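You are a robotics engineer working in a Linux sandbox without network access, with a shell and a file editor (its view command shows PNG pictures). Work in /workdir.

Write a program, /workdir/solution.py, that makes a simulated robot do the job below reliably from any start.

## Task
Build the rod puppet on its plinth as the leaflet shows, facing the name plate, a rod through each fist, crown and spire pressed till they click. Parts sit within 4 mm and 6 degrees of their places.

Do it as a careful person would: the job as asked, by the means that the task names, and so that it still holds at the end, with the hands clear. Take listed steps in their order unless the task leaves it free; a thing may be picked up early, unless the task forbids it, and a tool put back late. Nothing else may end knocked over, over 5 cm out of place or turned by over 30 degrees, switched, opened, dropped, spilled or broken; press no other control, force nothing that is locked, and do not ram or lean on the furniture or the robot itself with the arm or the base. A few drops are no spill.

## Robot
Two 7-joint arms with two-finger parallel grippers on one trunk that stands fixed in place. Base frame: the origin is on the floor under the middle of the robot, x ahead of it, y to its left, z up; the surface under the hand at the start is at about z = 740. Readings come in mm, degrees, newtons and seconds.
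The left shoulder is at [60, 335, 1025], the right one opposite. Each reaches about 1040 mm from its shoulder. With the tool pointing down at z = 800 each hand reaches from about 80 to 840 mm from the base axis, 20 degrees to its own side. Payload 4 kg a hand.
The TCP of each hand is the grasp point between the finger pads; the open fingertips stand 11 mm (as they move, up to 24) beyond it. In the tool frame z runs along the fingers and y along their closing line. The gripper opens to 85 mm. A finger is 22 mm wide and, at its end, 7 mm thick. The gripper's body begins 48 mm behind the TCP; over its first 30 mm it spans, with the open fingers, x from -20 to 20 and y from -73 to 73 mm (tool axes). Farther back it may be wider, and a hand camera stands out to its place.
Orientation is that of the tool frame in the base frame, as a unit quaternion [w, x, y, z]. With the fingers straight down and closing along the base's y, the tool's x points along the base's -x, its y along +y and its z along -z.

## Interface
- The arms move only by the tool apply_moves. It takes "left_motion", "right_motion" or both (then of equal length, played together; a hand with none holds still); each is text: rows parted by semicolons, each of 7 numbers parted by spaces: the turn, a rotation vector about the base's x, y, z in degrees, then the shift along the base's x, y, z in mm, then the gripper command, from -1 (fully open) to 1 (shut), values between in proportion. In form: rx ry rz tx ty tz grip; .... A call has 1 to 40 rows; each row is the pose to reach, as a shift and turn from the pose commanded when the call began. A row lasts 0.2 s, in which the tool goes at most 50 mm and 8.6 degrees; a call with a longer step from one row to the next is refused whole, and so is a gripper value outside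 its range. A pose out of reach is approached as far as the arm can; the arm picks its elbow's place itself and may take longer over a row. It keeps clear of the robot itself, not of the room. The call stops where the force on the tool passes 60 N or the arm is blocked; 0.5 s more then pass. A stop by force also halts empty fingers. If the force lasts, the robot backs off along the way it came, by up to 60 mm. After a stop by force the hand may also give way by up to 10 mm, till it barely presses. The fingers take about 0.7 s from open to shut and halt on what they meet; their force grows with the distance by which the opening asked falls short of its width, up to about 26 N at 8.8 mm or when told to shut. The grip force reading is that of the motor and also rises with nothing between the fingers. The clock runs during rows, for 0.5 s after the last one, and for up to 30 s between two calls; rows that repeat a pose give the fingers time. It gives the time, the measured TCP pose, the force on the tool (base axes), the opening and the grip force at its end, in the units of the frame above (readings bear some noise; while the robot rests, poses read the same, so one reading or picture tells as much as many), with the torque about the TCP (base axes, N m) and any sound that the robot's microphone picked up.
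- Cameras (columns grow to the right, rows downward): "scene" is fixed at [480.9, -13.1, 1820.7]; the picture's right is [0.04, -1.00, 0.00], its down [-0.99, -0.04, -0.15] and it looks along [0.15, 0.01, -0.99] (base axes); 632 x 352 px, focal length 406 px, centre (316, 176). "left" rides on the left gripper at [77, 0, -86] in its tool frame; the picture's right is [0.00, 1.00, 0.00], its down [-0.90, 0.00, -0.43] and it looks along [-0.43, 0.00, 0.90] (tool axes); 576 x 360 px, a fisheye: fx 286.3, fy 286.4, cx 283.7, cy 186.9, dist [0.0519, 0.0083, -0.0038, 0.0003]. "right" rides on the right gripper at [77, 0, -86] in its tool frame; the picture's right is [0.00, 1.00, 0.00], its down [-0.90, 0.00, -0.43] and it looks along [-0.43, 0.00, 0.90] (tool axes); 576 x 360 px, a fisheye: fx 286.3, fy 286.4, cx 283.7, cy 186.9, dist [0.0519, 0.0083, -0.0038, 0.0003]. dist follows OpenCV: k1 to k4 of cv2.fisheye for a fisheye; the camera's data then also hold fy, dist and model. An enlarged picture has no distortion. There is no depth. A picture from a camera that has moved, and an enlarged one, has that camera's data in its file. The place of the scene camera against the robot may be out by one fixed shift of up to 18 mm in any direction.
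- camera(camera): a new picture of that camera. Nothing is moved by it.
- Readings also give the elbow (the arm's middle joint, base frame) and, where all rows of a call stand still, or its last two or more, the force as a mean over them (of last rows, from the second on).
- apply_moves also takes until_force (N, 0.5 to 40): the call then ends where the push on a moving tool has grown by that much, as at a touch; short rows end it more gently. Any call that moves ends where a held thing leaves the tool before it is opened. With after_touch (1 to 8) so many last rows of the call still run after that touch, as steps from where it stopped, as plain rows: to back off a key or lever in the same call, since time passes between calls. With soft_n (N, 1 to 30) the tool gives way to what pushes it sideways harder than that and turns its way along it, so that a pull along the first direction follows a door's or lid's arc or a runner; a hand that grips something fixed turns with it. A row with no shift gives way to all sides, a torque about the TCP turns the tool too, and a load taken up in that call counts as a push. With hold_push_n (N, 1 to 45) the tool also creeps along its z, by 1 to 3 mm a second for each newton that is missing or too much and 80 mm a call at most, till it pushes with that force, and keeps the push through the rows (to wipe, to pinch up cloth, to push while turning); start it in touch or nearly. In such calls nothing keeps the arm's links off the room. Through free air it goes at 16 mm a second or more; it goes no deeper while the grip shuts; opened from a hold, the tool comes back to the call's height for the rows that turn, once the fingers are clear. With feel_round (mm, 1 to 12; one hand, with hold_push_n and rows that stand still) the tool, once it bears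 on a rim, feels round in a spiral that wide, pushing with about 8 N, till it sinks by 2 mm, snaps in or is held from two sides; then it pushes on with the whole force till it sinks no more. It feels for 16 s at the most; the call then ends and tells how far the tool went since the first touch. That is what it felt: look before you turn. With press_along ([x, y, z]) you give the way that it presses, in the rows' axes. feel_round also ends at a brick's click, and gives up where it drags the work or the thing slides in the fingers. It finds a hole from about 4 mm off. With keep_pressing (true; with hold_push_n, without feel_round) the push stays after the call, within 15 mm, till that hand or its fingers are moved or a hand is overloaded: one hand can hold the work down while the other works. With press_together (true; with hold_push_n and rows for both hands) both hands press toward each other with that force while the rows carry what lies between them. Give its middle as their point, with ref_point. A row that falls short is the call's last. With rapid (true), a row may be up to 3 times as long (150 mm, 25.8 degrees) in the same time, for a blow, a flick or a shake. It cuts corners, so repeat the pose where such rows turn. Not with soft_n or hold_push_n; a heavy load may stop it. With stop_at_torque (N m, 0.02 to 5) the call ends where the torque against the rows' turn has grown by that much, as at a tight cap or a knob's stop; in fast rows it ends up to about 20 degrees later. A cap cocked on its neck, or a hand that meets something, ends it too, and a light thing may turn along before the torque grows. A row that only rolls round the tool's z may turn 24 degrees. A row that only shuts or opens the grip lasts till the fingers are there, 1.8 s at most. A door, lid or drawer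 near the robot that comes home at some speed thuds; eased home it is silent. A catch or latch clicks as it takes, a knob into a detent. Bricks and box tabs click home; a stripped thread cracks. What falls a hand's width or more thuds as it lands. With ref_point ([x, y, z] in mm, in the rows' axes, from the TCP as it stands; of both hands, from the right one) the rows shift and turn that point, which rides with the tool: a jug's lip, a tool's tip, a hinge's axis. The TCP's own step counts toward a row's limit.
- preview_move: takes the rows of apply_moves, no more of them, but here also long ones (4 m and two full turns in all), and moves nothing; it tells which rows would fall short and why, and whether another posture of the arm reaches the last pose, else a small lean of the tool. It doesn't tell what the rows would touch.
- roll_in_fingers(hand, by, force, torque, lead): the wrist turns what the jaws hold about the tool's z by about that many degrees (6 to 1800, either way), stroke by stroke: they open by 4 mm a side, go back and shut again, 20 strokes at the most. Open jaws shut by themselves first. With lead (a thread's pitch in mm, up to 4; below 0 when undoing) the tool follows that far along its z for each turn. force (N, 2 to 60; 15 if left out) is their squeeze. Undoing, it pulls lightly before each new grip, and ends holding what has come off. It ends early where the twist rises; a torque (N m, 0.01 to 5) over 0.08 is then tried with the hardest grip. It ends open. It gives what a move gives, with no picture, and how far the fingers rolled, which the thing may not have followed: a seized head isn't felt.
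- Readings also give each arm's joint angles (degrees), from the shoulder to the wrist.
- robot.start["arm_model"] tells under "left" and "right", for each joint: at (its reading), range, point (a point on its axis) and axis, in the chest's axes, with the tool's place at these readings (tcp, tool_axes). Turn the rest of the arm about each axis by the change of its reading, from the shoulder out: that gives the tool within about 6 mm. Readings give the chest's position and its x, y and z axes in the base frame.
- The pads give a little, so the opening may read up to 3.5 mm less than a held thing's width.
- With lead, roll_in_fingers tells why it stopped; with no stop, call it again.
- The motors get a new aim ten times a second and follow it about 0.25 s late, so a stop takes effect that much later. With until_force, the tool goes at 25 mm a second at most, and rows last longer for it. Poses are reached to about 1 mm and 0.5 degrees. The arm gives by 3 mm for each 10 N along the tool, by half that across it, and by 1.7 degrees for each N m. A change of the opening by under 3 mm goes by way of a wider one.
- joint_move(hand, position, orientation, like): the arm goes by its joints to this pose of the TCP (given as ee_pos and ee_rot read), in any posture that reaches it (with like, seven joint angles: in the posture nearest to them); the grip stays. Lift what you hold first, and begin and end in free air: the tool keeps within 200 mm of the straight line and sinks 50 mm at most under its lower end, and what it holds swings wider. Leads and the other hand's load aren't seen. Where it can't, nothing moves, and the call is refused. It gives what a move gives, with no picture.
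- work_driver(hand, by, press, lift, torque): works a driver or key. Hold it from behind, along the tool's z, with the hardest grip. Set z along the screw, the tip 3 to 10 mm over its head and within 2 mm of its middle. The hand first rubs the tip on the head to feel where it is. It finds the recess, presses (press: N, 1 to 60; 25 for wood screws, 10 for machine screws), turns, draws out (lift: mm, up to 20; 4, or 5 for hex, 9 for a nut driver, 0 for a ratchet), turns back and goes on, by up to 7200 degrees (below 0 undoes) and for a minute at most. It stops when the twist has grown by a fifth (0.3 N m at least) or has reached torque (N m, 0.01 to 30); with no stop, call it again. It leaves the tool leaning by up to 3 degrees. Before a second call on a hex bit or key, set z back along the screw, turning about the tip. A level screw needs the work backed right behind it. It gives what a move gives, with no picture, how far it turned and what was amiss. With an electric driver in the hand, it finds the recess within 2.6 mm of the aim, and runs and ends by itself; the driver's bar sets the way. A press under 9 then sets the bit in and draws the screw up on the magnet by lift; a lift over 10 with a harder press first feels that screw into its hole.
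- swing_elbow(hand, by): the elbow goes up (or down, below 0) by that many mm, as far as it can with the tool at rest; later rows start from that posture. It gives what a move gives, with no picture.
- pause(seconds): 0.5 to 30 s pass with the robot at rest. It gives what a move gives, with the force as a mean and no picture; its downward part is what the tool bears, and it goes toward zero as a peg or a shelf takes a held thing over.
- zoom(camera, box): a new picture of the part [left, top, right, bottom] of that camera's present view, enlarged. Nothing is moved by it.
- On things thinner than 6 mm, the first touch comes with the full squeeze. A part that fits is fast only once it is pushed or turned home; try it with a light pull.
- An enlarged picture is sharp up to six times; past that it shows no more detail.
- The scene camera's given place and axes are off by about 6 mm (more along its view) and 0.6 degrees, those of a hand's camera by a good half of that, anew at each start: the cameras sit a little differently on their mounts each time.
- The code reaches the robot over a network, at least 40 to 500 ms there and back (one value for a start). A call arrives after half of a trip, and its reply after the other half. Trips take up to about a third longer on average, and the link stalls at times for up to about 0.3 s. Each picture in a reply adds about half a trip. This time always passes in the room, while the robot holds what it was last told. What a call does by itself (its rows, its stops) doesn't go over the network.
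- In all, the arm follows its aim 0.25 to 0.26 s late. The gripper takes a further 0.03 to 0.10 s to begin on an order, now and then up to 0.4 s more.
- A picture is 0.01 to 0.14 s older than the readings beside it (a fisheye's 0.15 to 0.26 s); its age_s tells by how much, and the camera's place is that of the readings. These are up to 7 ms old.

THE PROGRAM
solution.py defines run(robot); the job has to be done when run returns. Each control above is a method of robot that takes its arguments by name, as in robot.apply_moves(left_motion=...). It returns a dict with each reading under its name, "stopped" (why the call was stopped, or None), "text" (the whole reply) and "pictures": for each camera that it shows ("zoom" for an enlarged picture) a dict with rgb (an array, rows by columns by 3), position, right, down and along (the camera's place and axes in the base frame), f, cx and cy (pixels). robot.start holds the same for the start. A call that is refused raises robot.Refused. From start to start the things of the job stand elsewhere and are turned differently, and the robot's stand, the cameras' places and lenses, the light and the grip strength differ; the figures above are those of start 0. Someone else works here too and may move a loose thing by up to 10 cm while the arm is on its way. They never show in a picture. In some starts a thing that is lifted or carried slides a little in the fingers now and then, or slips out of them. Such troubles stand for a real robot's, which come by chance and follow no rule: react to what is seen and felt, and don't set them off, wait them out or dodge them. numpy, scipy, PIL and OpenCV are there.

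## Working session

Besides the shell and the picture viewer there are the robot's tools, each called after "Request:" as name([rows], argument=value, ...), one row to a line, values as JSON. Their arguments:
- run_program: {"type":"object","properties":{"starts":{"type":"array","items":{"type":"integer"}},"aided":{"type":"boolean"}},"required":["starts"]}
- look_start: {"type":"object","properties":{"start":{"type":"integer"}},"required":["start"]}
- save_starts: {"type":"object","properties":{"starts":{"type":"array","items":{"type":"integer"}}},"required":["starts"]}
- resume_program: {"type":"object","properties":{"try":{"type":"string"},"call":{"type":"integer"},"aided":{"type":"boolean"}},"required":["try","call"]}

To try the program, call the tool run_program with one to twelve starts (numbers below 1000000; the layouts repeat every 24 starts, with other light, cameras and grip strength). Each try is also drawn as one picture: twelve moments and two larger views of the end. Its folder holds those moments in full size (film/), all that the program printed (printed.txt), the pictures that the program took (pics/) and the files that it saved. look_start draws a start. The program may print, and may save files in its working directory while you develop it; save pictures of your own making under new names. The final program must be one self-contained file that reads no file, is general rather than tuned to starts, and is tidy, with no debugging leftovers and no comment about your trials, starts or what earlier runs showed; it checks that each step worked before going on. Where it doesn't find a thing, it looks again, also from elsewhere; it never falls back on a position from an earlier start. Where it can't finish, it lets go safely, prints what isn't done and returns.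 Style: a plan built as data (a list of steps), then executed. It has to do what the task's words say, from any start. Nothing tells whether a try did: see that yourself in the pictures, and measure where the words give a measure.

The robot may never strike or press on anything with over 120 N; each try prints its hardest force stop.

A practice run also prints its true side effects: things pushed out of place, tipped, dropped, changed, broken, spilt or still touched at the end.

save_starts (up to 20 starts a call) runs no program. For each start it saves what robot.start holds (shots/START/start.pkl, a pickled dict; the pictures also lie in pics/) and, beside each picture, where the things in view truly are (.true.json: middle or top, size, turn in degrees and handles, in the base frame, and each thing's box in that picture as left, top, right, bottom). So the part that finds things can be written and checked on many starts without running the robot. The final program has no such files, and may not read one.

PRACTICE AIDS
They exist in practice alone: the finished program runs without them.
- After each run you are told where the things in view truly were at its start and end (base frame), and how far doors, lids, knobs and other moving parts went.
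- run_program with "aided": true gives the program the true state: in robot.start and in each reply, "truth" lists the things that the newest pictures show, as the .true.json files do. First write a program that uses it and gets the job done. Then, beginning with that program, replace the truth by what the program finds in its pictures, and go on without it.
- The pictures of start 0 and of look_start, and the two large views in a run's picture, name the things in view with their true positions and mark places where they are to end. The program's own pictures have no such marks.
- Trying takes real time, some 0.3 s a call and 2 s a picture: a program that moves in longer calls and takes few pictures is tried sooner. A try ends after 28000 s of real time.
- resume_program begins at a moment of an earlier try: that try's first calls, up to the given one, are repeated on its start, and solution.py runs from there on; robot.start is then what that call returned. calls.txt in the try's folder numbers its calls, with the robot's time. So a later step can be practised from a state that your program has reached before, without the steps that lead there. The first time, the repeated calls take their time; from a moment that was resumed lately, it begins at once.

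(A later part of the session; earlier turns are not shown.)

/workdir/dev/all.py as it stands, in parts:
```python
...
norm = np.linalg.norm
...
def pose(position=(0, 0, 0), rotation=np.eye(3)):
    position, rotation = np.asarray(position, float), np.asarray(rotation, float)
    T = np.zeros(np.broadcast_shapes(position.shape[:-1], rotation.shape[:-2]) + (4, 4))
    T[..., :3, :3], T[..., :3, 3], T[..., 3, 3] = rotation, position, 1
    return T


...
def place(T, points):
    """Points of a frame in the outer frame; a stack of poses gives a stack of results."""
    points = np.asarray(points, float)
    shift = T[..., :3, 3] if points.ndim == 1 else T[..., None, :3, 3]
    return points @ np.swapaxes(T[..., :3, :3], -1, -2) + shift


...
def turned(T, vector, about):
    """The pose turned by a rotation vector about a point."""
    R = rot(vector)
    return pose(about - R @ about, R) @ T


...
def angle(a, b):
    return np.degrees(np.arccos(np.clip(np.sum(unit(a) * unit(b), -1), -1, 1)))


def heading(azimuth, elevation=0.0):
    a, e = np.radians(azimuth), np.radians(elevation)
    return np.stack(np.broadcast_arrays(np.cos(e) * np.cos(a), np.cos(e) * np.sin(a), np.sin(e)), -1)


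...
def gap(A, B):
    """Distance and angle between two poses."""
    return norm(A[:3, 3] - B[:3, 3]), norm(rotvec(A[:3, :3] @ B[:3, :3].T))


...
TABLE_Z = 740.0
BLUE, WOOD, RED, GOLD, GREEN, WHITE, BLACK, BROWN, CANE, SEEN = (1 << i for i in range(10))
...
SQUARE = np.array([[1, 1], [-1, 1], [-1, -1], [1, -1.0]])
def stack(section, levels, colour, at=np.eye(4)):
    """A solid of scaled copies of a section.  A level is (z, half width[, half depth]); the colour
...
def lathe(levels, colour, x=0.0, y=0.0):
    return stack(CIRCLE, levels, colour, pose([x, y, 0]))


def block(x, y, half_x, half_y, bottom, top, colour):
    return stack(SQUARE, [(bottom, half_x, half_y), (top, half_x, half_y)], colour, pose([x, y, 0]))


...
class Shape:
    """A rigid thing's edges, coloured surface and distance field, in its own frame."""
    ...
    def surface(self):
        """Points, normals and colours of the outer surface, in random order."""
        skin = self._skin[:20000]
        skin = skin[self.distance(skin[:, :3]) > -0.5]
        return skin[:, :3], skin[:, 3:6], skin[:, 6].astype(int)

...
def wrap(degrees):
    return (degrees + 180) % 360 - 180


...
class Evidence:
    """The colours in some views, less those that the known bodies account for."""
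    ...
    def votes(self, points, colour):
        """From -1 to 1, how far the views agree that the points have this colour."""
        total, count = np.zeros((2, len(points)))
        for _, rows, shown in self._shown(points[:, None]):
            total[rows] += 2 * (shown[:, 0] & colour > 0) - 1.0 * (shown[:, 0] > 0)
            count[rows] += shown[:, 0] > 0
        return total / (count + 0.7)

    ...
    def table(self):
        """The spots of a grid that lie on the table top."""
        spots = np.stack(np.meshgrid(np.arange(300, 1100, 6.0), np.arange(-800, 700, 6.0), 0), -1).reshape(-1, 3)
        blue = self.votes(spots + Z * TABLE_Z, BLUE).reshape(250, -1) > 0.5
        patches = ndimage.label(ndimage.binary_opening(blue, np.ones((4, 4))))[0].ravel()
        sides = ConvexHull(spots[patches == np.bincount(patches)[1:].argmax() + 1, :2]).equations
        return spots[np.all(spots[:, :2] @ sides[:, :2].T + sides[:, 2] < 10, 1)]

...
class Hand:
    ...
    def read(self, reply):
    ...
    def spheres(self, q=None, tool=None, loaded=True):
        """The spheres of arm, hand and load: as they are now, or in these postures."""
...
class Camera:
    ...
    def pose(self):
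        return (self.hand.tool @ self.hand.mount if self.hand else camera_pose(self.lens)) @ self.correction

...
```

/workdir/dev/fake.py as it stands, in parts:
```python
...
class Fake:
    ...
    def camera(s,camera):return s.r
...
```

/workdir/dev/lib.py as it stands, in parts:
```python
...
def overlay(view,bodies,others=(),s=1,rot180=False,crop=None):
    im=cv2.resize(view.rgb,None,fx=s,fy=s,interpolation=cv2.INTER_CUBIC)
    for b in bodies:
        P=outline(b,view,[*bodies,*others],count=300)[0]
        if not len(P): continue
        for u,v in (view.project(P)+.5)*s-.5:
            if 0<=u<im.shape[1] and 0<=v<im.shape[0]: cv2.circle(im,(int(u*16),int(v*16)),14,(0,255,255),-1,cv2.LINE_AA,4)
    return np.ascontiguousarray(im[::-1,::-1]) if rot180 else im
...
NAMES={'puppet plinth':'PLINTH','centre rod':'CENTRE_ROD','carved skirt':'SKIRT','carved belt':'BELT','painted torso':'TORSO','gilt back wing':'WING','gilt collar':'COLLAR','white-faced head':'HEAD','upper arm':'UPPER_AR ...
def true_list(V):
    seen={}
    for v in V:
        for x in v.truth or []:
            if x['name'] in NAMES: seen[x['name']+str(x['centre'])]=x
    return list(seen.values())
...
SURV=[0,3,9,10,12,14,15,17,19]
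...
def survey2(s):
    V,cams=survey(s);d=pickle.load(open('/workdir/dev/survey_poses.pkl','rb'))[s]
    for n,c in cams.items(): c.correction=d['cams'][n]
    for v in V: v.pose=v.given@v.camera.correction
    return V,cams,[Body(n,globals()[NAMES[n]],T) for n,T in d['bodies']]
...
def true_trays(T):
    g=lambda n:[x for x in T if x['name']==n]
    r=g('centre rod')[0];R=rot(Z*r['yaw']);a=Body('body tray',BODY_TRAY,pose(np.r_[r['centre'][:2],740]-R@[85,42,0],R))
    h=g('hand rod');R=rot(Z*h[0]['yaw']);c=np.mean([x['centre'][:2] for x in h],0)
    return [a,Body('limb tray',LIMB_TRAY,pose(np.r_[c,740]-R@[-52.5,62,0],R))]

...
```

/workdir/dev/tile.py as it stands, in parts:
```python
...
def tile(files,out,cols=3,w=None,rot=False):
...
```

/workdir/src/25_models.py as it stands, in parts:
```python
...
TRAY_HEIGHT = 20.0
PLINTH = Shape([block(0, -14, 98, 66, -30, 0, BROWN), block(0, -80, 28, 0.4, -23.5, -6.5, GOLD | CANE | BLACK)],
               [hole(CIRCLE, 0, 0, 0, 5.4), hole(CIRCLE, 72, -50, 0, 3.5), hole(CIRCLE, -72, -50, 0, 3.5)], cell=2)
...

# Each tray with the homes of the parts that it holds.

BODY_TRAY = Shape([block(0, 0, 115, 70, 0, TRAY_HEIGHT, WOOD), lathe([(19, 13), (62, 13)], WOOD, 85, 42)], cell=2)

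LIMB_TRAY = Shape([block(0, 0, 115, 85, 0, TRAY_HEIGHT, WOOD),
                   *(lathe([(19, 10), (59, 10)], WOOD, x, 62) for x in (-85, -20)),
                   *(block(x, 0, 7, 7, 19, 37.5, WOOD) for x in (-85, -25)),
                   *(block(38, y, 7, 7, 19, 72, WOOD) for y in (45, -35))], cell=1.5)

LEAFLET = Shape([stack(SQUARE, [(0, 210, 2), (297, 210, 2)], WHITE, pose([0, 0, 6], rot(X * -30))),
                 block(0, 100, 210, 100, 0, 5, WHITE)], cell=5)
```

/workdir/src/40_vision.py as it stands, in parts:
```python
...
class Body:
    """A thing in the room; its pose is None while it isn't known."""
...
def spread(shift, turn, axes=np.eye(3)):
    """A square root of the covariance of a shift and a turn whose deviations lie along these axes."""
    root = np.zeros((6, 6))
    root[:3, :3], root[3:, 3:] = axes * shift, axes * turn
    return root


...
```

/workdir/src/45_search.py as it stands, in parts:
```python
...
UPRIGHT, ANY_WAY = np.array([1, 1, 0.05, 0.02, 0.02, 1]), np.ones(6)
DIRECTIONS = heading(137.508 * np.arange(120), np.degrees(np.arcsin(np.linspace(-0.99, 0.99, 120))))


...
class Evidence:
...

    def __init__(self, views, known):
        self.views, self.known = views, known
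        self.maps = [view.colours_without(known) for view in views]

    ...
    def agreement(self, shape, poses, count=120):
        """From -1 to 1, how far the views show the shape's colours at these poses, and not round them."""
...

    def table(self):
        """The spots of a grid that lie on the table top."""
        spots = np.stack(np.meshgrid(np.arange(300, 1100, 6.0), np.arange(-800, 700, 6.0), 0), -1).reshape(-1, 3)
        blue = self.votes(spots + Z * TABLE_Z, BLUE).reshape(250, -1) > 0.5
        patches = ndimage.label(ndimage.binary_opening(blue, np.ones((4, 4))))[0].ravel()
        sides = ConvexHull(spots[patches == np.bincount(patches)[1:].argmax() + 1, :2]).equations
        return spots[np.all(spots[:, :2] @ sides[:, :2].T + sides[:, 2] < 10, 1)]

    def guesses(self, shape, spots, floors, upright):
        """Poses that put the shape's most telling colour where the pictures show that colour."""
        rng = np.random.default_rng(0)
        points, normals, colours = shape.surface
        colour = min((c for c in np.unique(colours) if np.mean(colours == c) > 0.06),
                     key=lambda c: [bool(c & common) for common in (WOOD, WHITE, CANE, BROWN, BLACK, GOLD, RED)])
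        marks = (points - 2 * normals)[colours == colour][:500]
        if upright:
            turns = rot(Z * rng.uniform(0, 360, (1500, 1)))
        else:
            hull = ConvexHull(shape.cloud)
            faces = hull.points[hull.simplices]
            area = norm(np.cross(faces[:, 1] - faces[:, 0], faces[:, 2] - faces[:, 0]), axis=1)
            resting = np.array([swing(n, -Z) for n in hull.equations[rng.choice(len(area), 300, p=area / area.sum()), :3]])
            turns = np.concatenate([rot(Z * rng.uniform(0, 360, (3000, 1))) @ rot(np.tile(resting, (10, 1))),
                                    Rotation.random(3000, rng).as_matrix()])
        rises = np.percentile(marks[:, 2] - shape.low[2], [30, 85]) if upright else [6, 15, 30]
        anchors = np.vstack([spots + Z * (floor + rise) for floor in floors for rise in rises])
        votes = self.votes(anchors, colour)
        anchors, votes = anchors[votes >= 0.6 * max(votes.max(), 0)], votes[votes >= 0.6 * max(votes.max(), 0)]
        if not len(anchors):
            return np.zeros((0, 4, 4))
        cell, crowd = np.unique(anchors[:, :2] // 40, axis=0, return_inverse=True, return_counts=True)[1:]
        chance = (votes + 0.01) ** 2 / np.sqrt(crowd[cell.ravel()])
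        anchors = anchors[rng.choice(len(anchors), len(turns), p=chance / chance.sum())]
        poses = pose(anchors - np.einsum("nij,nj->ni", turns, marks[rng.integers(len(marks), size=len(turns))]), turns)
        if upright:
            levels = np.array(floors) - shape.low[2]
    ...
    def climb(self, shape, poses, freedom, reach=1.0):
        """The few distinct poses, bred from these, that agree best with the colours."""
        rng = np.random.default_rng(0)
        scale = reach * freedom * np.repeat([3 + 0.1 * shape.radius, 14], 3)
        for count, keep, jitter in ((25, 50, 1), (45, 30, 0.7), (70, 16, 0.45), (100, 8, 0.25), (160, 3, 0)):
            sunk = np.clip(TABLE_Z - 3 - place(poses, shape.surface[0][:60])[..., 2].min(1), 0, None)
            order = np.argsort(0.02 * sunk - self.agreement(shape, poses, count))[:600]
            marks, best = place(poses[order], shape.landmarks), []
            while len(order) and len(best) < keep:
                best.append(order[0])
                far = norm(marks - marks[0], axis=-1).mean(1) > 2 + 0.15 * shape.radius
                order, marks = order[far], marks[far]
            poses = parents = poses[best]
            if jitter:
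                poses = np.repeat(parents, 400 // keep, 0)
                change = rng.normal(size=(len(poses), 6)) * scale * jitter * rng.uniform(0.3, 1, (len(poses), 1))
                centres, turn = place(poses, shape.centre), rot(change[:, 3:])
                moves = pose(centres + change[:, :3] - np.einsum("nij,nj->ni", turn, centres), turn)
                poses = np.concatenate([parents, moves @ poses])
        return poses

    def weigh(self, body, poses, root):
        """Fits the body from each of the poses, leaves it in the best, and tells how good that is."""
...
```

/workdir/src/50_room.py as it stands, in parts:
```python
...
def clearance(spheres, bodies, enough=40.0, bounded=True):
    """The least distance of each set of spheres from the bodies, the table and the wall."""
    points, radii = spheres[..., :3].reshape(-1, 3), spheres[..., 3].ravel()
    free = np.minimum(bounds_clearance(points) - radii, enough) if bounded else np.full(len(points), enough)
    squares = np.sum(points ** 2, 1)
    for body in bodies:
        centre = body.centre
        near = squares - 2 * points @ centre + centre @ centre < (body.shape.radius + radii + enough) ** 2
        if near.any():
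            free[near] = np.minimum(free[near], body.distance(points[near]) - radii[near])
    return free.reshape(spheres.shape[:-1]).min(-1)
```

```bash
cd /workdir && cat dev/lib.py dev/common.py dev/collect_survey.py dev/t9.py dev/fake.py dev/build.sh dev/refine.py dev/t5.py
```

```text
import os;os.environ["OMP_NUM_THREADS"]=os.environ["OPENBLAS_NUM_THREADS"]="1"
import glob,pickle,time,sys,json
sys.path.insert(0,'/workdir/dev')
from tile import tile
exec(compile(''.join(open(f).read() for f in sorted(glob.glob('/workdir/src/*.py'))),'/workdir/dev/all.py','exec'))
open('/workdir/dev/all.py','w').write(''.join(open(f).read() for f in sorted(glob.glob('/workdir/src/*.py'))))
def load(f): return pickle.load(open(sorted(glob.glob(f))[-1],'rb'))
def overlay(view,bodies,others=(),s=1,rot180=False,crop=None):
    im=cv2.resize(view.rgb,None,fx=s,fy=s,interpolation=cv2.INTER_CUBIC)
    for b in bodies:
        P=outline(b,view,[*bodies,*others],count=300)[0]
        if not len(P): continue
        for u,v in (view.project(P)+.5)*s-.5:
            if 0<=u<im.shape[1] and 0<=v<im.shape[0]: cv2.circle(im,(int(u*16),int(v*16)),14,(0,255,255),-1,cv2.LINE_AA,4)
    return np.ascontiguousarray(im[::-1,::-1]) if rot180 else im
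class Cam0:
    def __init__(s,name,c=np.eye(4)): s.name=name;s.correction=c;s.hand=name!='scene'
def unpack(d,cams=None):
    p=dict(d['picture']);p['rgb']=cv2.imdecode(p['rgb'],1)
    c=cams[d['camera']] if cams else Cam0(d['camera'],d['correction'])
    v=View(p,c,d['screens'].astype(float));v.tag=d.get('tag');v.truth=d.get('truth');v.d=d;return v
def survey(s):
    cams={n:Cam0(n) for n in('left','right','scene')}
    V=[unpack(d,cams) for d in load(f'runs/*_start{s}/survey.pkl')['views']]
    for c in cams.values(): Camera.balance(c,V)
    return V,cams

NAMES={'puppet plinth':'PLINTH','centre rod':'CENTRE_ROD','carved skirt':'SKIRT','carved belt':'BELT','painted torso':'TORSO','gilt back wing':'WING','gilt collar':'COLLAR','white-faced head':'HEAD','upper arm':'UPPER_ARM_SHAPE','forearm':'FOREARM_SHAPE','hand rod':'HAND_ROD','gilt crown':'CROWN','crown spire':'SPIRE'}
def true_list(V):
    seen={}
    for v in V:
        for x in v.truth or []:
            if x['name'] in NAMES: seen[x['name']+str(x['centre'])]=x
    return list(seen.values())
def true_body(x):
    S=globals()[NAMES[x['name']]];R=rot(Z*(x['yaw']+(0 if x['name']=='upper armX' else 0)))
    return Body(x['name'],S,pose(np.array(x['centre'])-R@S.centre,R))
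SURV=[0,3,9,10,12,14,15,17,19]
np.set_printoptions(suppress=True,linewidth=200,precision=2)
def whiskers(view,bodies,others=(),s=2,gain=10,size=None,rot180=False,gam=.75):
    """residuals drawn gain times too long"""
    im=cv2.resize((255*(view.rgb/255.)**gam).astype('u1'),None,fx=s,fy=s,interpolation=cv2.INTER_CUBIC);allp=[]
    for b in bodies:
        p=Probe(b,view,[*bodies,*others],1.5)
        if not len(p.points): continue
        o,t=p.peaks(.6);allp.append(p.pixels)
        for a,c,w in list(zip((p.pixels+.5)*s-.5,p.across*o[:,None]*s*gain,t))[::2]:
            A=tuple((a*16).astype(int).tolist())
            if w>.3 and gain: cv2.line(im,A,tuple(((a+c)*16).astype(int).tolist()),(255,0,255),1,cv2.LINE_AA,4)
            cv2.circle(im,A,16,(0,255,255) if w>.3 else (255,0,0),-1,cv2.LINE_AA,4)
    if allp:
        q=np.vstack(allp)*s;m=(q.min(0)+q.max(0))/2;h=max(q.max(0)-q.min(0))/2*1.15+6
        im=cv2.getRectSubPix(im,(int(2*h),int(2*h)),tuple(m.tolist()))
    if size: im=cv2.resize(im,(size,size),interpolation=cv2.INTER_AREA)
    return np.ascontiguousarray(im[::-1,::-1]) if rot180 else im
def survey2(s):
    V,cams=survey(s);d=pickle.load(open('/workdir/dev/survey_poses.pkl','rb'))[s]
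    for n,c in cams.items(): c.correction=d['cams'][n]
    for v in V: v.pose=v.given@v.camera.correction
    return V,cams,[Body(n,globals()[NAMES[n]],T) for n,T in d['bodies']]
from scipy.optimize import least_squares
def triangulate(views,pix,x0=(800,0,800)):
    return least_squares(lambda P:np.concatenate([v.project(P)-np.array(p) for v,p in zip(views,pix)]),np.array(x0,float)).x
def true_trays(T):
    g=lambda n:[x for x in T if x['name']==n]
    r=g('centre rod')[0];R=rot(Z*r['yaw']);a=Body('body tray',BODY_TRAY,pose(np.r_[r['centre'][:2],740]-R@[85,42,0],R))
    h=g('hand rod');R=rot(Z*h[0]['yaw']);c=np.mean([x['centre'][:2] for x in h],0)
    return [a,Body('limb tray',LIMB_TRAY,pose(np.r_[c,740]-R@[-52.5,62,0],R))]

def label_image(c):
    col={BLUE:(0,90,255),WOOD:(255,170,110),RED:(255,0,0),GOLD:(255,255,0),GREEN:(0,200,0),WHITE:(255,255,255),BLACK:(20,20,20),BROWN:(120,50,0),CANE:(255,0,255)}
    im=np.zeros(c.shape+(3,));n=np.zeros(c.shape+(1,))
    for k,v in col.items(): m=c&k>0;im[m]+=v;n[m]+=1
    im=im/np.maximum(n,1);im[n[...,0]==0]=(0,255,255);im[c==0]=128;return im.astype('u1')

import pickle, time, os, json
class Spy:
    def __init__(s, robot):
        s._r = robot; s.start = robot.start; s.Refused = robot.Refused; s.log = open('log.txt', 'w'); s.n = 0; s.t = 0; s.truth = {}
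    def note(s, *a):
        print('   #', *a, file=s.log, flush=True)
    def __getattr__(s, name):
        f = getattr(s._r, name)
        def g(**k):
            d = {a: (v if not a.endswith('motion') else f"{v.count(';')+1}r " + v.split(';')[-1]) if a not in ('position', 'like', 'orientation') else np.round(v, 0 if a != 'orientation' else 2).tolist() for a, v in k.items()}
            try: r = f(**k)
            except s.Refused as e:
                print('REFUSED', name, d, e, file=s.log, flush=True); raise
            s.n += 1; s.t = r.get('time_s', s.t)
            side = k.get('hand') or next((a[:-7] for a in k if a.endswith('motion')), None)
            out = {a[len(side) + 1:]: r[a] for a in r if side and a in (side + '_ee_pos', side + '_force', side + '_width')}
            if name == 'joint_move': out['dq'] = round(abs(np.array(r[side + '_joint angles']) - k['like']).max())
            extra = {a: r[a] for a in r if not a.startswith(('left_', 'right_', 'chest')) and a not in ('text', 'pictures', 'time_s', 'truth') and r[a]}
            print(s.n, f'{s.t:.0f}s', name, *d.values(), '->', *out.values(), extra or '', file=s.log, flush=True)
            if r.get('truth'):
                t = r['truth']; s.last_truth = t['things'] if isinstance(t, dict) else t
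            return r
        return g
def pack(v, **extra):
    p = dict(v.lens); p['rgb'] = cv2.imencode('.png', v.rgb)[1]
    return dict(picture=p, camera=v.camera.name, screens=v.screens.astype('f4'), correction=v.camera.correction, **extra)

def run(robot):
    robot = Spy(robot); t0 = time.process_time()
    print(os.cpu_count(), os.getcwd())
    blanket = Body('blanket', Shape([block(750, -50, 330, 560, 740, 990, WOOD), block(1000, -100, 150, 330, 740, 1130, WOOD)], cell=15), np.eye(4))
    things = [blanket]
    hands = [Hand(robot, s, things) for s in ('left', 'right')]
    hands[0].other, hands[1].other = hands[1], hands[0]
    cams = {n: Camera(robot, n, hands) for n in ('left', 'right', 'scene')}
    out = []
    def snap(c, P, tag):
        v = cams[c].view(P)
        if v: out.append(pack(v, tag=tag, truth=robot.last_truth))
    def tile_(x, y, h=170): return np.array([[x + a, y + b, z] for a in (-h, h) for b in (-h, h) for z in (740, 780)], float)
    C = np.array([660, -70, 760.])
    def rest(h):
        o = h.chain.outward
        P = np.array([720, 200, 750.]) if o > 0 else np.array([640, -350, 750.])
        h.go(h.viewpoints(P, heading([-15 * o, -25 * o] if o > 0 else [0, 10], -52), [470])[:, None], margin=10)
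    for h in hands: rest(h)
    for h in hands:
        o = h.chain.outward
        for k, (az, el, d) in enumerate([(-60 * o, -55, 430), (0, -84, 420), (5 * o, -48, 450)]):
            h.go(h.viewpoints(C, heading([az, az + 10, az - 10], el), [d, d + 30])[:, None], margin=10); h.rest()
            snap(h.side, None, f'full{k}'); snap(h.side, tile_(640, -70), f'mid{k}')
            if k == 1: snap(h.side, tile_(720, 250) if o > 0 else tile_(620, -400), 'side1')
        rest(h); h.rest()
        snap(h.side, None, 'full3'); snap(h.side, tile_(720, 250, 200) if o > 0 else tile_(620, -400), 'side3')
    snap('scene', None, 'full')
    for k, t in enumerate([tile_(720, 250, 220), tile_(660, -70, 220), tile_(620, -400, 220)]): snap('scene', t, f'tile{k}')
    pickle.dump(dict(views=out, q=[h.q for h in hands]), open('survey.pkl', 'wb'))
    print('cpu', round(time.process_time() - t0, 1), 'sim', robot.t, 'calls', robot.n)
from lib import *
def err(b,T):
    c=[x for x in T if x['name']==b.name]
    if not c or b.pose is None: return ''
    x=min(c,key=lambda x:norm(x['centre']-b.centre));R=b.pose[:3,:3]
    return f"d={norm(x['centre']-b.centre):.1f} tilt={angle(R[:,2],Z):.0f}/{x['tilt']}"+('' if b.shape.round else f" yaw={wrap(math.degrees(math.atan2(R[1,0],R[0,0]))-x['yaw']):.0f}")
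for s in map(int,sys.argv[1:]):
    V,cams,_=survey2(s);T=true_list(V);V=[v for v in V if v.camera.name!='scene'];known=[];spots=Evidence(V,[]).table();print(s,len(spots),spots[np.abs(spots[:,0]-600)<4][:,1].min())
    def find(name,shape,floors,upright,twin=False):
        t=time.time();b=Body(name,shape);E=Evidence(V,known);t1=time.time();P=E.guesses(shape,spots,floors,upright);t2=time.time();P=E.climb(shape,P,UPRIGHT if upright else ANY_WAY);t3=time.time()
        a=E.agreement(shape,P)
        if twin: P=[P[0],turned(P[0],Z*180,place(P[0],shape.centre))]
        k=shape.cell;q=E.weigh(b,P,spread([2*k,2*k,1],[.3,.3,2]) if upright else spread([2]*3,[5]*3))
        print(f'  {name:17} q={q:.2f}',a,err(b,T),np.diff([t,t1,t2,t3,time.time()]).round(1),flush=True)
        if b.pose is not None: known.append(b)
        return b
    find('puppet plinth',PLINTH,[740],1,1);find('leaflet',LEAFLET,[740],1);lt=find('limb tray',LIMB_TRAY,[740],1,1);bt=find('body tray',BODY_TRAY,[740],1,1)
    print('   trays',[np.round(gap(a.pose,b.pose),1) for a,b in zip((bt,lt),true_trays(T))])
    for n in('gilt back wing',):find(n,globals()[NAMES[n]],[746],1)
    for n in('painted torso','white-faced head','centre rod','hand rod','hand rod'):find(n,globals()[NAMES[n]],[760],1)
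    for n in('carved skirt','carved belt','gilt crown','gilt collar','crown spire'):find(n,globals()[NAMES[n]],[740],1)
    for n in('upper arm','upper arm','forearm','forearm'):find(n,globals()[NAMES[n]],[740,760],0)
    v=[v for v in V if v.tag in('side1','full1')];tile([overlay(x,known) for x in v],f'dev/t_{s}.png',4,480)
# kinematic stand-in for the robot, to try planning offline
from lib import *
class Fake:
    class Refused(Exception): pass
    def __init__(s,n):
        s.start=load(f'shots/{n}/start.pkl');s.r=dict(s.start);s.ch={k:Chain(s.start['arm_model'][k],np.array(s.start['chest position'])) for k in('left','right')};s.r['truth']=[1];s.r['time_s']=0
    def set(s,side,T,q):
        x,y,z,w=Rotation.from_matrix(T[:3,:3]).as_quat();s.r={**s.r,side+'_ee_pos':T[:3,3].round(1).tolist(),side+'_ee_rot':[w,x,y,z],side+'_joint angles':list(q)}
    def joint_move(s,hand,position,orientation,like):
        w,x,y,z=orientation;s.r['time_s']+=1+abs(np.array(like)-s.r[hand+'_joint angles']).max()/18
        s.set(hand,pose(position,Rotation.from_quat([x,y,z,w]).as_matrix()),like);return s.r
    def pause(s,seconds):return s.r
    def camera(s,camera):return s.r
    def zoom(s,camera,box):return {**s.r,'pictures':{'zoom':s.start['pictures'][camera]}}
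#!/bin/bash
# usage: dev/build.sh [tail.py ...]
cd /workdir; cat src/*.py "$@" > solution.py; python3 -m py_compile solution.py && wc -l solution.py
from lib import *
import lib,re
from scipy.spatial import cKDTree
PAT=re.compile(r'(-?\d+\.?\d*)~([a-zA-Z]\w*)?')
def refine(text,groups,iters=5,prior=1.5,widths=(1.2,.8,.5,.4,.3),sp=([1,1,1],[1,1,2]),free_views=False,verbose=True):
    """text: Shape expression with 12.3~ or 12.3~name; groups: list of (body, views, others)"""
    keys=[];vals=[];idx=[]
    for k,m in enumerate(PAT.finditer(text)):
        key=m.group(2) or k
        if key not in keys: keys.append(key);vals.append(float(m.group(1)))
        idx.append(keys.index(key))
    v0=np.array(vals);v=v0.copy()
    def src(v,nd=8):
        it=iter(idx);return PAT.sub(lambda m:('%.*f'%(nd,v[next(it)])).rstrip('0').rstrip('.'),text)
    def make(v):
        S=eval(src(v),vars(lib));S.cell*=.99871;return S
    for it in range(iters):
        w=widths[min(it,len(widths)-1)]
        S=make(v+1e-3*np.sin(np.arange(len(v))+1));mid=S.edges[0];tree=cKDTree(mid);D=[]
        for k in range(len(v)):
            m=make(v+1e-3*np.sin(np.arange(len(v))+1)+1e-5*(np.arange(len(v))==k)).edges[0]
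            if len(m)!=len(mid): m=m[cKDTree(m).query(mid)[1]]
            d=(m-mid)/1e-5;d[norm(d,axis=1)>50]=0;D.append(d)
        D=np.array(D);n=len(v);H=np.eye(n)/prior**2;g=(v0-v)/prior**2;keep=[];res=[]
        for b,views,others in groups:
            b.shape=S
            m=6+(6*len(views) if free_views else 2*len(views));A=np.zeros((n+m,n+m));r=np.zeros(n+m)
            sg=np.r_[sp[0],sp[1],np.tile([2,2,3,.3,.3,.3] if free_views else [.03,.03],len(views))];A[n:,n:]=np.diag(sg**-2.)
            for k,view in enumerate(views):
                p=Probe(b,view,[b,*[o for o in others if o is not b]],3*w)
                if len(p.points)<5: continue
                tol=max(w,1.5*p.blur);o,t=p.peaks(tol);J=np.zeros((len(o),n+m))
                near=tree.query(place(inv(b.pose),p.points))[1]
                J[:,:n]=np.einsum('kpi,pi->pk',D[:,near],p.normals@b.pose[:3,:3]);J[:,n:n+6]=p.levers(b.centre)
                L=p.levers(view.pose[:3,3]);R=view.pose[:3,:3]
                if free_views: J[:,n+6+6*k:n+12+6*k]=-L
                else: J[:,n+6+2*k:n+8+2*k]=-(L[:,3:]@R)[:,:2]
                wt=t/(1+(o/tol)**2)**2*p.piece/6/p.blur**2
                A+=J.T@(J*wt[:,None]);r+=J.T@(o*wt);res+=list(o[t>.5])
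            K=np.linalg.inv(A[n:,n:]);H+=A[:n,:n]-A[:n,n:]@K@A[n:,:n];g+=r[:n]-A[:n,n:]@K@r[n:];keep.append((K,A[n:,:n],r[n:]))
        dv=np.linalg.solve(H,g);v+=dv
        for (b,views,_),(K,B,r) in zip(groups,keep):
            x=K@(r-B@dv);b.pose=nudged(b.pose,x[:6],b.centre)
            for k,view in enumerate(views):
                if free_views: view.pose=nudged(view.pose,x[6+6*k:12+6*k],view.pose[:3,3])
        if verbose: print('  iter',it,'median |res|',np.median(np.abs(res)).round(3),len(res),flush=True)
    S=eval(src(v,1),vars(lib))
    for b,_,_ in groups: b.shape=S
    sd=np.sqrt(np.diag(np.linalg.inv(H)))
    print(src(v,1));print('  unsure:',[(keys[k],round(v[k],1),round(sd[k],1)) for k in range(n) if sd[k]>.4],'size',S.high-S.low)
    return S,src(v,1)
def sees(v,b,frac=.8): 
    P=b.shape.cloud[::10];P=place(b.pose,P);return np.mean(v.holds(v.project(P))&((P-v.pose[:3,3])@v.pose[:3,2]>0))>frac
from refine import *
G={'b':[],'l':[],'p':[]}
for s in (9,10,14,19,0):
    V,cams,B=survey2(s);T=true_list(V);V=[v for v in V if v.camera.name!='scene' and not v.tag.startswith('full')]
    yaw=lambda n:rot(Z*(next(x for x in T if x['name']==n)['yaw']+(0)))
    rod=next(b for b in B if b.name=='centre rod');R=yaw('centre rod');b=Body('bt',BODY_TRAY,pose(np.r_[rod.pose[:2,3],740]-R@[88,40,0],R))
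    G['b'].append((b,[v for v in V if sees(v,b,.5)],[o for o in B if norm(o.centre-b.centre)<200]))
    R=yaw('hand rod');c=np.mean([o.pose[:2,3] for o in B if o.name=='hand rod'],0);b=Body('lt',LIMB_TRAY,pose(np.r_[c,740]-R@[-52.5,60,0],R))
    G['l'].append((b,[v for v in V if sees(v,b,.5)],[o for o in B if norm(o.centre-b.centre)<200]))
    b=next(o for o in B if 'plinth' in o.name);G['p'].append((b,[v for v in V if sees(v,b,.8)],[o for o in B if norm(o.centre-b.centre)<200]))
sp=([2,2,.2],[.1,.1,1])
refine('Shape([block(0, 0, 115~, 70~, 0~, 20~, WOOD), lathe([(19, 11.5~r), (65~, 11.5~r)], WOOD, 88~, 40~)], cell=2)',G['b'],sp=sp)
refine('''Shape([block(0, 0, 115~, 85~, 0~, 20~, WOOD), lathe([(19, 9.5~r), (56~h, 9.5~r)], WOOD, -85~, 60~y), lathe([(19, 9.5~r), (56~h, 9.5~r)], WOOD, -20~, 60~y),
 block(-85~, 0~f, 7~w, 7~w, 19, 36~g, WOOD), block(-25~, 0~f, 7~w, 7~w, 19, 36~g, WOOD), block(38~x, 45~, 7~u, 7~u, 19, 71~k, WOOD), block(38~x, -35~, 7~u, 7~u, 19, 71~k, WOOD)], cell=1.5)''',G['l'],sp=sp)
refine('''Shape([stack(SQUARE, [(-30~, 98~x, 66~y), (-0.8~, 98~x, 66~y), (0, 97.2~, 65.2~)], BROWN, pose([0~, -14~, 0]))],
               [hole(CIRCLE, 0, 0, 0, 5.5~), hole(CIRCLE, 72~, -50~d, 0, 3.7~r), hole(CIRCLE, -72~, -50~d, 0, 3.7~r)], cell=2)''',G['p'],sp=sp)
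print([ (g[0].pose[2,3].round(2)) for k in G for g in G[k]])
ims=[whiskers(G[k][0][1][i],[G[k][0][0]],G[k][0][2],3,size=450,gain=4) for k,i in(('b',-1),('l',-1),('p',1))];tile(ims,'dev/t.png',3)
```

View /workdir/dev/t_19.png

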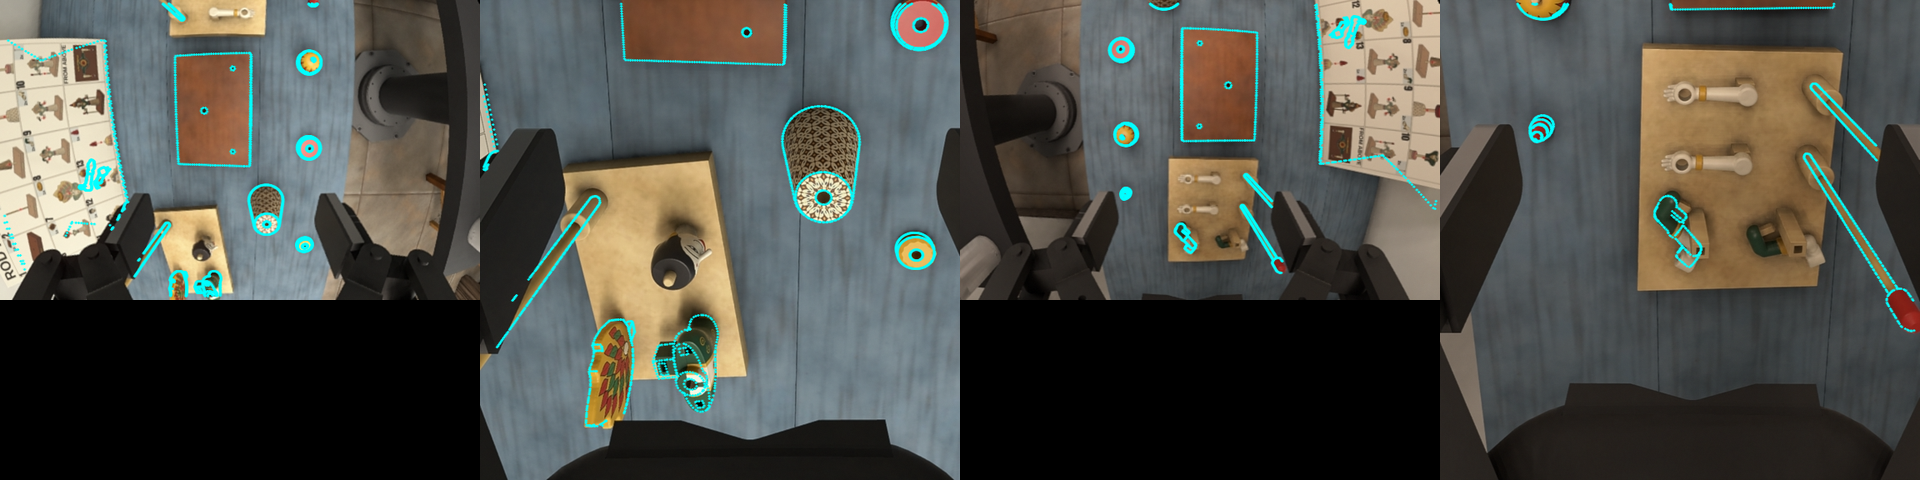

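View /workdir/start0/pics/000_scene.png

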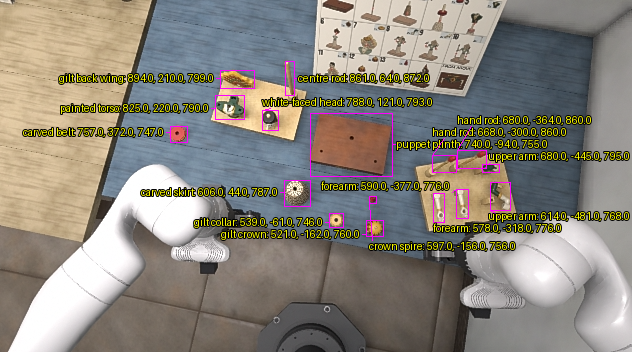

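```bash
cd /workdir && cat > dev/t10.py <<'EOF'
from lib import *
ims=[]
for s in SURV[:6]:
    V,cams,B=survey2(s);V=[v for v in V if v.camera.name!='scene'];E=Evidence(V,[])
    spots = np.stack(np.meshgrid(np.arange(300, 1200, 4.0), np.arange(-800, 800, 4.0), 0), -1).reshape(-1, 3)
    b=E.votes(spots+Z*740,BLUE).reshape(400,-1);w=E.votes(spots+Z*760,WOOD).reshape(400,-1)
    im=np.dstack([(w+1)*127,(w+b+2)*50,(b+1)*127]).astype('u1')
    for p in E.table()[::3]: im[int((p[1]+800)/4),int((p[0]-300)/4)]=(0,255,0)
    ims.append(np.ascontiguousarray(im.transpose(1,0,2)[::-1,::-1]))
tile(ims,'dev/t.png',3,600)
EOF
python3 dev/t10.py; cat dev/tile.py
```

```text
import sys
from PIL import Image,ImageDraw
def tile(files,out,cols=3,w=None,rot=False):
    ims=[Image.open(f).convert('RGB') if isinstance(f,str) else Image.fromarray(f) for f in files]
    if rot: ims=[i.rotate(180) for i in ims]
    if w: ims=[i.resize((w,int(i.height*w/i.width)),Image.LANCZOS) for i in ims]
    W=max(i.width for i in ims);H=max(i.height for i in ims)
    M=Image.new('RGB',(W*cols,H*((len(ims)+cols-1)//cols)))
    for k,i in enumerate(ims):
        if isinstance(files[k],str): ImageDraw.Draw(i).text((3,3),files[k].split('/')[-1][:-4],fill=(255,0,255))
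        M.paste(i,((k%cols)*W,(k//cols)*H))
    M.save(out)
if __name__=='__main__':
    a=sys.argv
    tile(a[4:],a[1],abs(int(a[2])),int(a[3]) or None,int(a[2])<0)
```

View /workdir/dev/t.png

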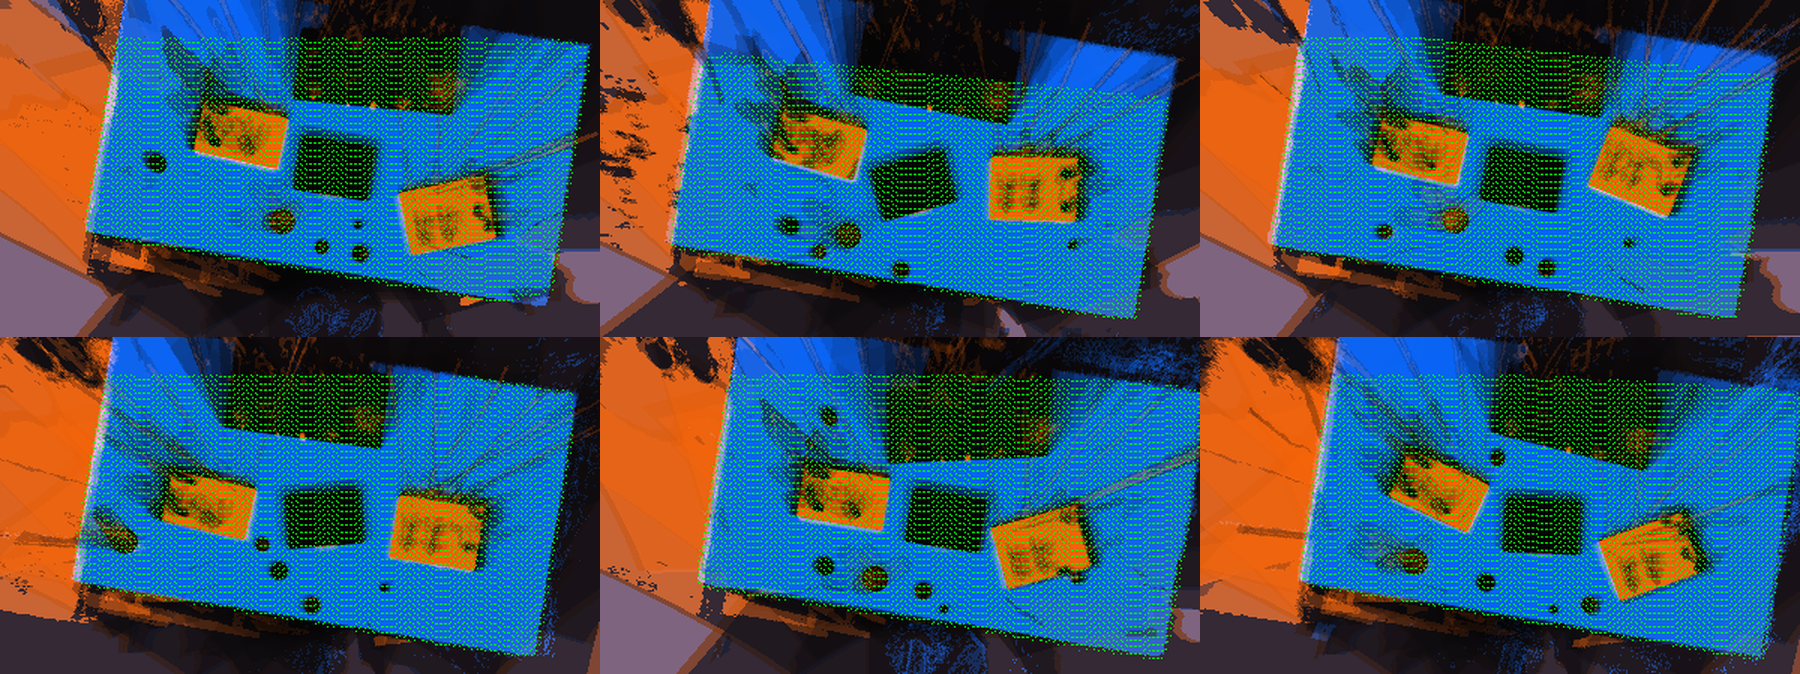

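```bash
cd /workdir && python3 - <<'EOF'
import re
p='src/25_models.py';s=open(p).read()
i=s.index('# Each tray with the homes')
s=s[:i]+'''BODY_TRAY = Shape([block(0, 0, 115, 70, 0, TRAY_HEIGHT, WOOD),
                   lathe([(19, 13), (62, 13), (62, 5.6), (TRAY_HEIGHT, 5.6)], WOOD, 85, 42)], cell=2)

LIMB_TRAY = Shape([block(0, 0, 115, 85, 0, TRAY_HEIGHT, WOOD),
                   *(lathe([(19, 10), (59, 10), (59, 3.6), (TRAY_HEIGHT, 3.6)], WOOD, x, 62) for x in (-85, -20)),
                   *(stack(SQUARE, [(19, 7), (top, 7), (top, 3.5), (top - 15, 3.5)], WOOD, pose([x, y, 0]))
                     for x, y, top in ((-85, 0, 37.5), (-25, 0, 37.5), (38, 45, 72), (38, -35, 72)))], cell=1.5)

LEAFLET = Shape([stack(np.array([(0, 0), (210, 0), (150, 263), (0, 6.0)]), [(-210, 1), (210, 1)], WHITE,
                       pose(rotation=np.stack([Y, Z, X], 1)))], cell=5)
'''
open(p,'w').write(s)
p='src/45_search.py';s=open(p).read()
s=s.replace('''    def __init__(self, views, known):
        self.views, self.known = views, known
''','''    def __init__(self, views, known, table=None):
        self.views, self.known, self.table = views, known, table
''')
s=s.replace('''    def table(self):
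        """The spots of a grid that lie on the table top."""
        spots = np.stack(np.meshgrid(np.arange(300, 1100, 6.0), np.arange(-800, 700, 6.0), 0), -1).reshape(-1, 3)
        blue = self.votes(spots + Z * TABLE_Z, BLUE).reshape(250, -1) > 0.5
        patches = ndimage.label(ndimage.binary_opening(blue, np.ones((4, 4))))[0].ravel()
        sides = ConvexHull(spots[patches == np.bincount(patches)[1:].argmax() + 1, :2]).equations
        return spots[np.all(spots[:, :2] @ sides[:, :2].T + sides[:, 2] < 10, 1)]
''','''    def table_sides(self):
        """The lines that bound the table top, as outward normals and offsets."""
        blue = self.votes(SPOTS.reshape(-1, 3) + Z * TABLE_Z, BLUE).reshape(SPOTS.shape[:2]) > 0.5
        patches = ndimage.label(ndimage.binary_opening(blue, np.ones((4, 4))))[0]
        return ConvexHull(SPOTS[patches == np.bincount(patches.ravel())[1:].argmax() + 1, :2]).equations

    def overhang(self, points):
        return np.max(points[..., :2] @ self.table[:, :2].T + self.table[:, 2], -1)

    def misfit(self, shape, poses):
        """A measure of how far the poses lie off the table, or within it or a known body."""
        points = place(poses, shape.surface[0][:30])
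        depth = np.maximum(TABLE_Z - points[..., 2], -clearance(points[..., None, :], self.known, 0.0, False))
        return np.clip(depth / 3 - 1, 0, 2).mean(1) + np.clip(self.overhang(points.mean(1)) / 50, 0, None)
''')
s=s.replace('''    def guesses(self, shape, spots, floors, upright):
        """Poses that put the shape's most telling colour where the pictures show that colour."""
        rng = np.random.default_rng(0)
''','''    def guesses(self, shape, spots, upright):
        """Poses over these spots that put the shape's most telling colour where the pictures show it."""
        rng = np.random.default_rng(0)
        spots, floors = spots[self.overhang(spots) < 10], [TABLE_Z, TABLE_Z + TRAY_HEIGHT][:1 + (shape.cell == 1)]
''')
s=s.replace('''        votes = self.votes(anchors, colour)
''','''        anchors = anchors[clearance(anchors[:, None], self.known, 0.0, False) > -2]
        votes = self.votes(anchors, colour)
''')
s=s.replace('''            sunk = np.clip(TABLE_Z - 3 - place(poses, shape.surface[0][:60])[..., 2].min(1), 0, None)
            order = np.argsort(0.02 * sunk - self.agreement(shape, poses, count))[:600]
''','''            order = np.argsort(self.misfit(shape, poses) - self.agreement(shape, poses, count))[:600]
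''')
s=s.replace('''DIRECTIONS = heading(137.508 * np.arange(120), np.degrees(np.arcsin(np.linspace(-0.99, 0.99, 120))))
''','''DIRECTIONS = heading(137.508 * np.arange(80), np.degrees(np.arcsin(np.linspace(-0.99, 0.99, 80))))
SPOTS = np.stack(np.meshgrid(np.arange(300, 1100, 6.0), np.arange(-800, 700, 6.0), 0), -1)[:, :, 0]
''')
open(p,'w').write(s)
p='src/50_room.py';s=open(p).read()
s=s.replace('''    """The least distance of each set of spheres from the bodies, the table and the wall."""
    points, radii = spheres[..., :3].reshape(-1, 3), spheres[..., 3].ravel()
''','''    """The least distance of each set of spheres or points from the bodies, the table and the wall."""
    points, radii = spheres[..., :3].reshape(-1, 3), spheres[..., 3:].sum(-1).ravel()
''')
open(p,'w').write(s)
EOF
cat > dev/t9.py <<'EOF'
from lib import *
def err(b,T):
    c=[x for x in T if x['name']==b.name]
    if not c or b.pose is None: return ''
    x=min(c,key=lambda x:norm(x['centre']-b.centre));R=b.pose[:3,:3]
    return f"d={norm(x['centre']-b.centre):.1f} tilt={angle(R[:,2],Z):.0f}/{x['tilt']}"+('' if b.shape.round else f" yaw={wrap(math.degrees(math.atan2(R[1,0],R[0,0]))-x['yaw']):.0f}")
for s in map(int,sys.argv[1:]):
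    V,cams,_=survey2(s);T=true_list(V);V=[v for v in V if v.camera.name!='scene'];known=[];table=Evidence(V,[]).table_sides();print(s)
    def find(name,shape,upright,twin=False,homes=None):
        t=time.time();b=Body(name,shape);E=Evidence(V,known,table);t1=time.time()
        P=E.guesses(shape,SPOTS.reshape(-1,3),upright) if homes is None else np.array(homes);t2=time.time();P=E.climb(shape,P,UPRIGHT if upright else ANY_WAY,1 if homes is None else .3);t3=time.time()
        a=E.agreement(shape,P)
        if twin: P=[P[0],turned(P[0],Z*180,place(P[0],shape.centre))]
        k=shape.cell;q=E.weigh(b,P,spread([2*k,2*k,1],[.3,.3,2]) if upright else spread([2]*3,[5]*3))
        print(f'  {name:17} q={q:.2f}',a,err(b,T),np.diff([t,t1,t2,t3,time.time()]).round(1),flush=True)
        if b.pose is not None and q>.3: known.append(b)
        return b
    find('puppet plinth',PLINTH,1,1);find('leaflet',LEAFLET,1);lt=find('limb tray',LIMB_TRAY,1,1);bt=find('body tray',BODY_TRAY,1,1)
    print('   trays',[np.round(gap(a.pose,b.pose),1) for a,b in zip((bt,lt),true_trays(T))])
    H={'gilt back wing':[(-65,42,20)],'painted torso':[(-61,-37,20)],'white-faced head':[(44,-38,20)],'centre rod':[(85,42,20)]}
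    for n in H: find(n,globals()[NAMES[n]],1,homes=[bt.pose@pose(h) for h in H[n]])
    for n,h in(('hand rod',(-85,62,20)),('hand rod',(-20,62,20)),('forearm',(-85,0,37.5)),('forearm',(-25,0,37.5))): find(n,globals()[NAMES[n]],1,homes=[lt.pose@pose(h)])
    for n in('carved skirt','carved belt','gilt crown','gilt collar','crown spire'):find(n,globals()[NAMES[n]],1)
    for n in('upper arm','upper arm'):find(n,globals()[NAMES[n]],0)
    v=[v for v in V if v.tag in('side1','full1')];tile([overlay(x,known) for x in v],f'dev/t_{s}.png',4,480)
EOF
(python3 dev/t9.py 19 > /tmp/a.txt 2>&1 &  python3 dev/t9.py 17 > /tmp/b.txt 2>&1; wait); cat /tmp/a.txt /tmp/b.txt
```

```text
19
  puppet plinth     q=0.90 [0.89 0.82 0.75] d=0.9 tilt=0/0 yaw=-0 [0.  0.6 1.3 0.9]
  leaflet           q=0.79 [0.81 0.77 0.8 ]  [0.  0.7 1.1 1.5]
  limb tray         q=0.65 [0.68 0.53 0.46]  [0.  2.2 1.4 1.3]
  body tray         q=0.58 [0.68 0.6  0.6 ]  [0.  0.9 1.1 0.7]
   trays [array([567.4,  10.7]), array([1.5, 0.4])]
  gilt back wing    q=0.00 [-0.99]  [0.  0.  1.4 0. ]
  painted torso     q=0.00 [-0.52]  [0.  0.  1.4 0. ]
  white-faced head  q=0.00 [-0.76]  [0. 0. 1. 0.]
  centre rod        q=0.00 [-0.92]  [0. 0. 1. 0.]
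  hand rod          q=0.74 [0.29] d=1.5 tilt=0/0 [0.  0.  1.1 0.7]
  hand rod          q=0.73 [0.3] d=1.5 tilt=0/0 [0.1 0.  0.1 0.6]
  forearm           q=0.81 [0.79] d=2.0 tilt=0/3 yaw=-0 [0.1 0.  0.8 0.7]
  forearm           q=0.81 [0.76] d=2.2 tilt=1/3 yaw=-0 [0.1 0.  0.1 0.7]
  carved skirt      q=0.89 [0.91 0.49 0.51] d=1.6 tilt=0/0 [0.2 1.5 1.1 0.9]
  carved belt       q=0.75 [0.71 0.54 0.56] d=1.7 tilt=0/0 [0.2 0.5 1.  2. ]
  gilt crown        q=0.70 [0.46 0.22 0.19] d=1.4 tilt=0/0 [0.2 0.5 1.  0.7]
  gilt collar       q=0.77 [0.54 0.46 0.41] d=2.0 tilt=0/0 [0.2 0.4 0.9 1.6]
  crown spire       q=0.81 [0.89 0.44 0.32] d=1.3 tilt=0/0 [0.2 0.4 0.9 0.6]
  upper arm         q=0.44 [0.4  0.37 0.3 ] d=3.8 tilt=123/90 yaw=55 [0.2 0.7 1.4 2.1]
  upper arm         q=0.30 [0.15 0.24 0.18] d=661.6 tilt=77/90 yaw=113 [0.2 0.4 0.9 1.8]
17
  puppet plinth     q=0.94 [0.9  0.88 0.82] d=2.1 tilt=0/0 yaw=0 [0.  0.5 1.4 0.6]
  leaflet           q=0.53 [0.86 0.87 0.85]  [0.  0.8 1.  1.3]
  limb tray         q=0.64 [0.53 0.52 0.48]  [0.  2.5 1.3 1.3]
  body tray         q=0.59 [0.55 0.5  0.56]  [0.  1.1 1.1 0.7]
   trays [array([636. ,  15.6]), array([2.1, 0.3])]
  gilt back wing    q=0.00 [-0.97]  [0.  0.  1.3 0. ]
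  painted torso     q=0.00 [-0.51]  [0.  0.  1.3 0. ]
  white-faced head  q=0.00 [-0.82]  [0.  0.  0.9 0. ]
  centre rod        q=0.00 [-0.91]  [0. 0. 1. 0.]
  hand rod          q=0.00 [-0.25]  [0.  0.  0.9 0. ]
  hand rod          q=0.00 [0.02]  [0.  0.  0.1 0. ]
  forearm           q=0.75 [0.62] d=2.9 tilt=0/3 yaw=-1 [0.  0.  0.8 0.6]
  forearm           q=0.00 [-0.49]  [0.1 0.  0.1 0. ]
  carved skirt      q=0.49 [0.66 0.62 0.48] d=20.9 tilt=0/0 [0.1 1.7 1.2 2. ]
  carved belt       q=0.69 [0.68 0.56 0.51] d=3.6 tilt=0/0 [0.1 0.5 1.  2.1]
  gilt crown        q=0.64 [0.45 0.17 0.13] d=2.4 tilt=0/0 [0.1 0.5 1.  0.6]
  gilt collar       q=0.73 [0.69 0.61 0.52] d=2.8 tilt=0/0 [0.1 0.4 0.9 1.1]
  crown spire       q=0.76 [0.89 0.48 0.45] d=2.3 tilt=0/0 [0.1 0.3 1.  0.7]
  upper arm         q=0.66 [0.51 0.49 0.35] d=1.2 tilt=90/90 yaw=-1 [0.2 0.8 1.6 2. ]
  upper arm         q=0.15 [0.14 0.16 0.07] d=506.8 tilt=133/90 yaw=-153 [0.2 0.5 0.8 1.1]
```

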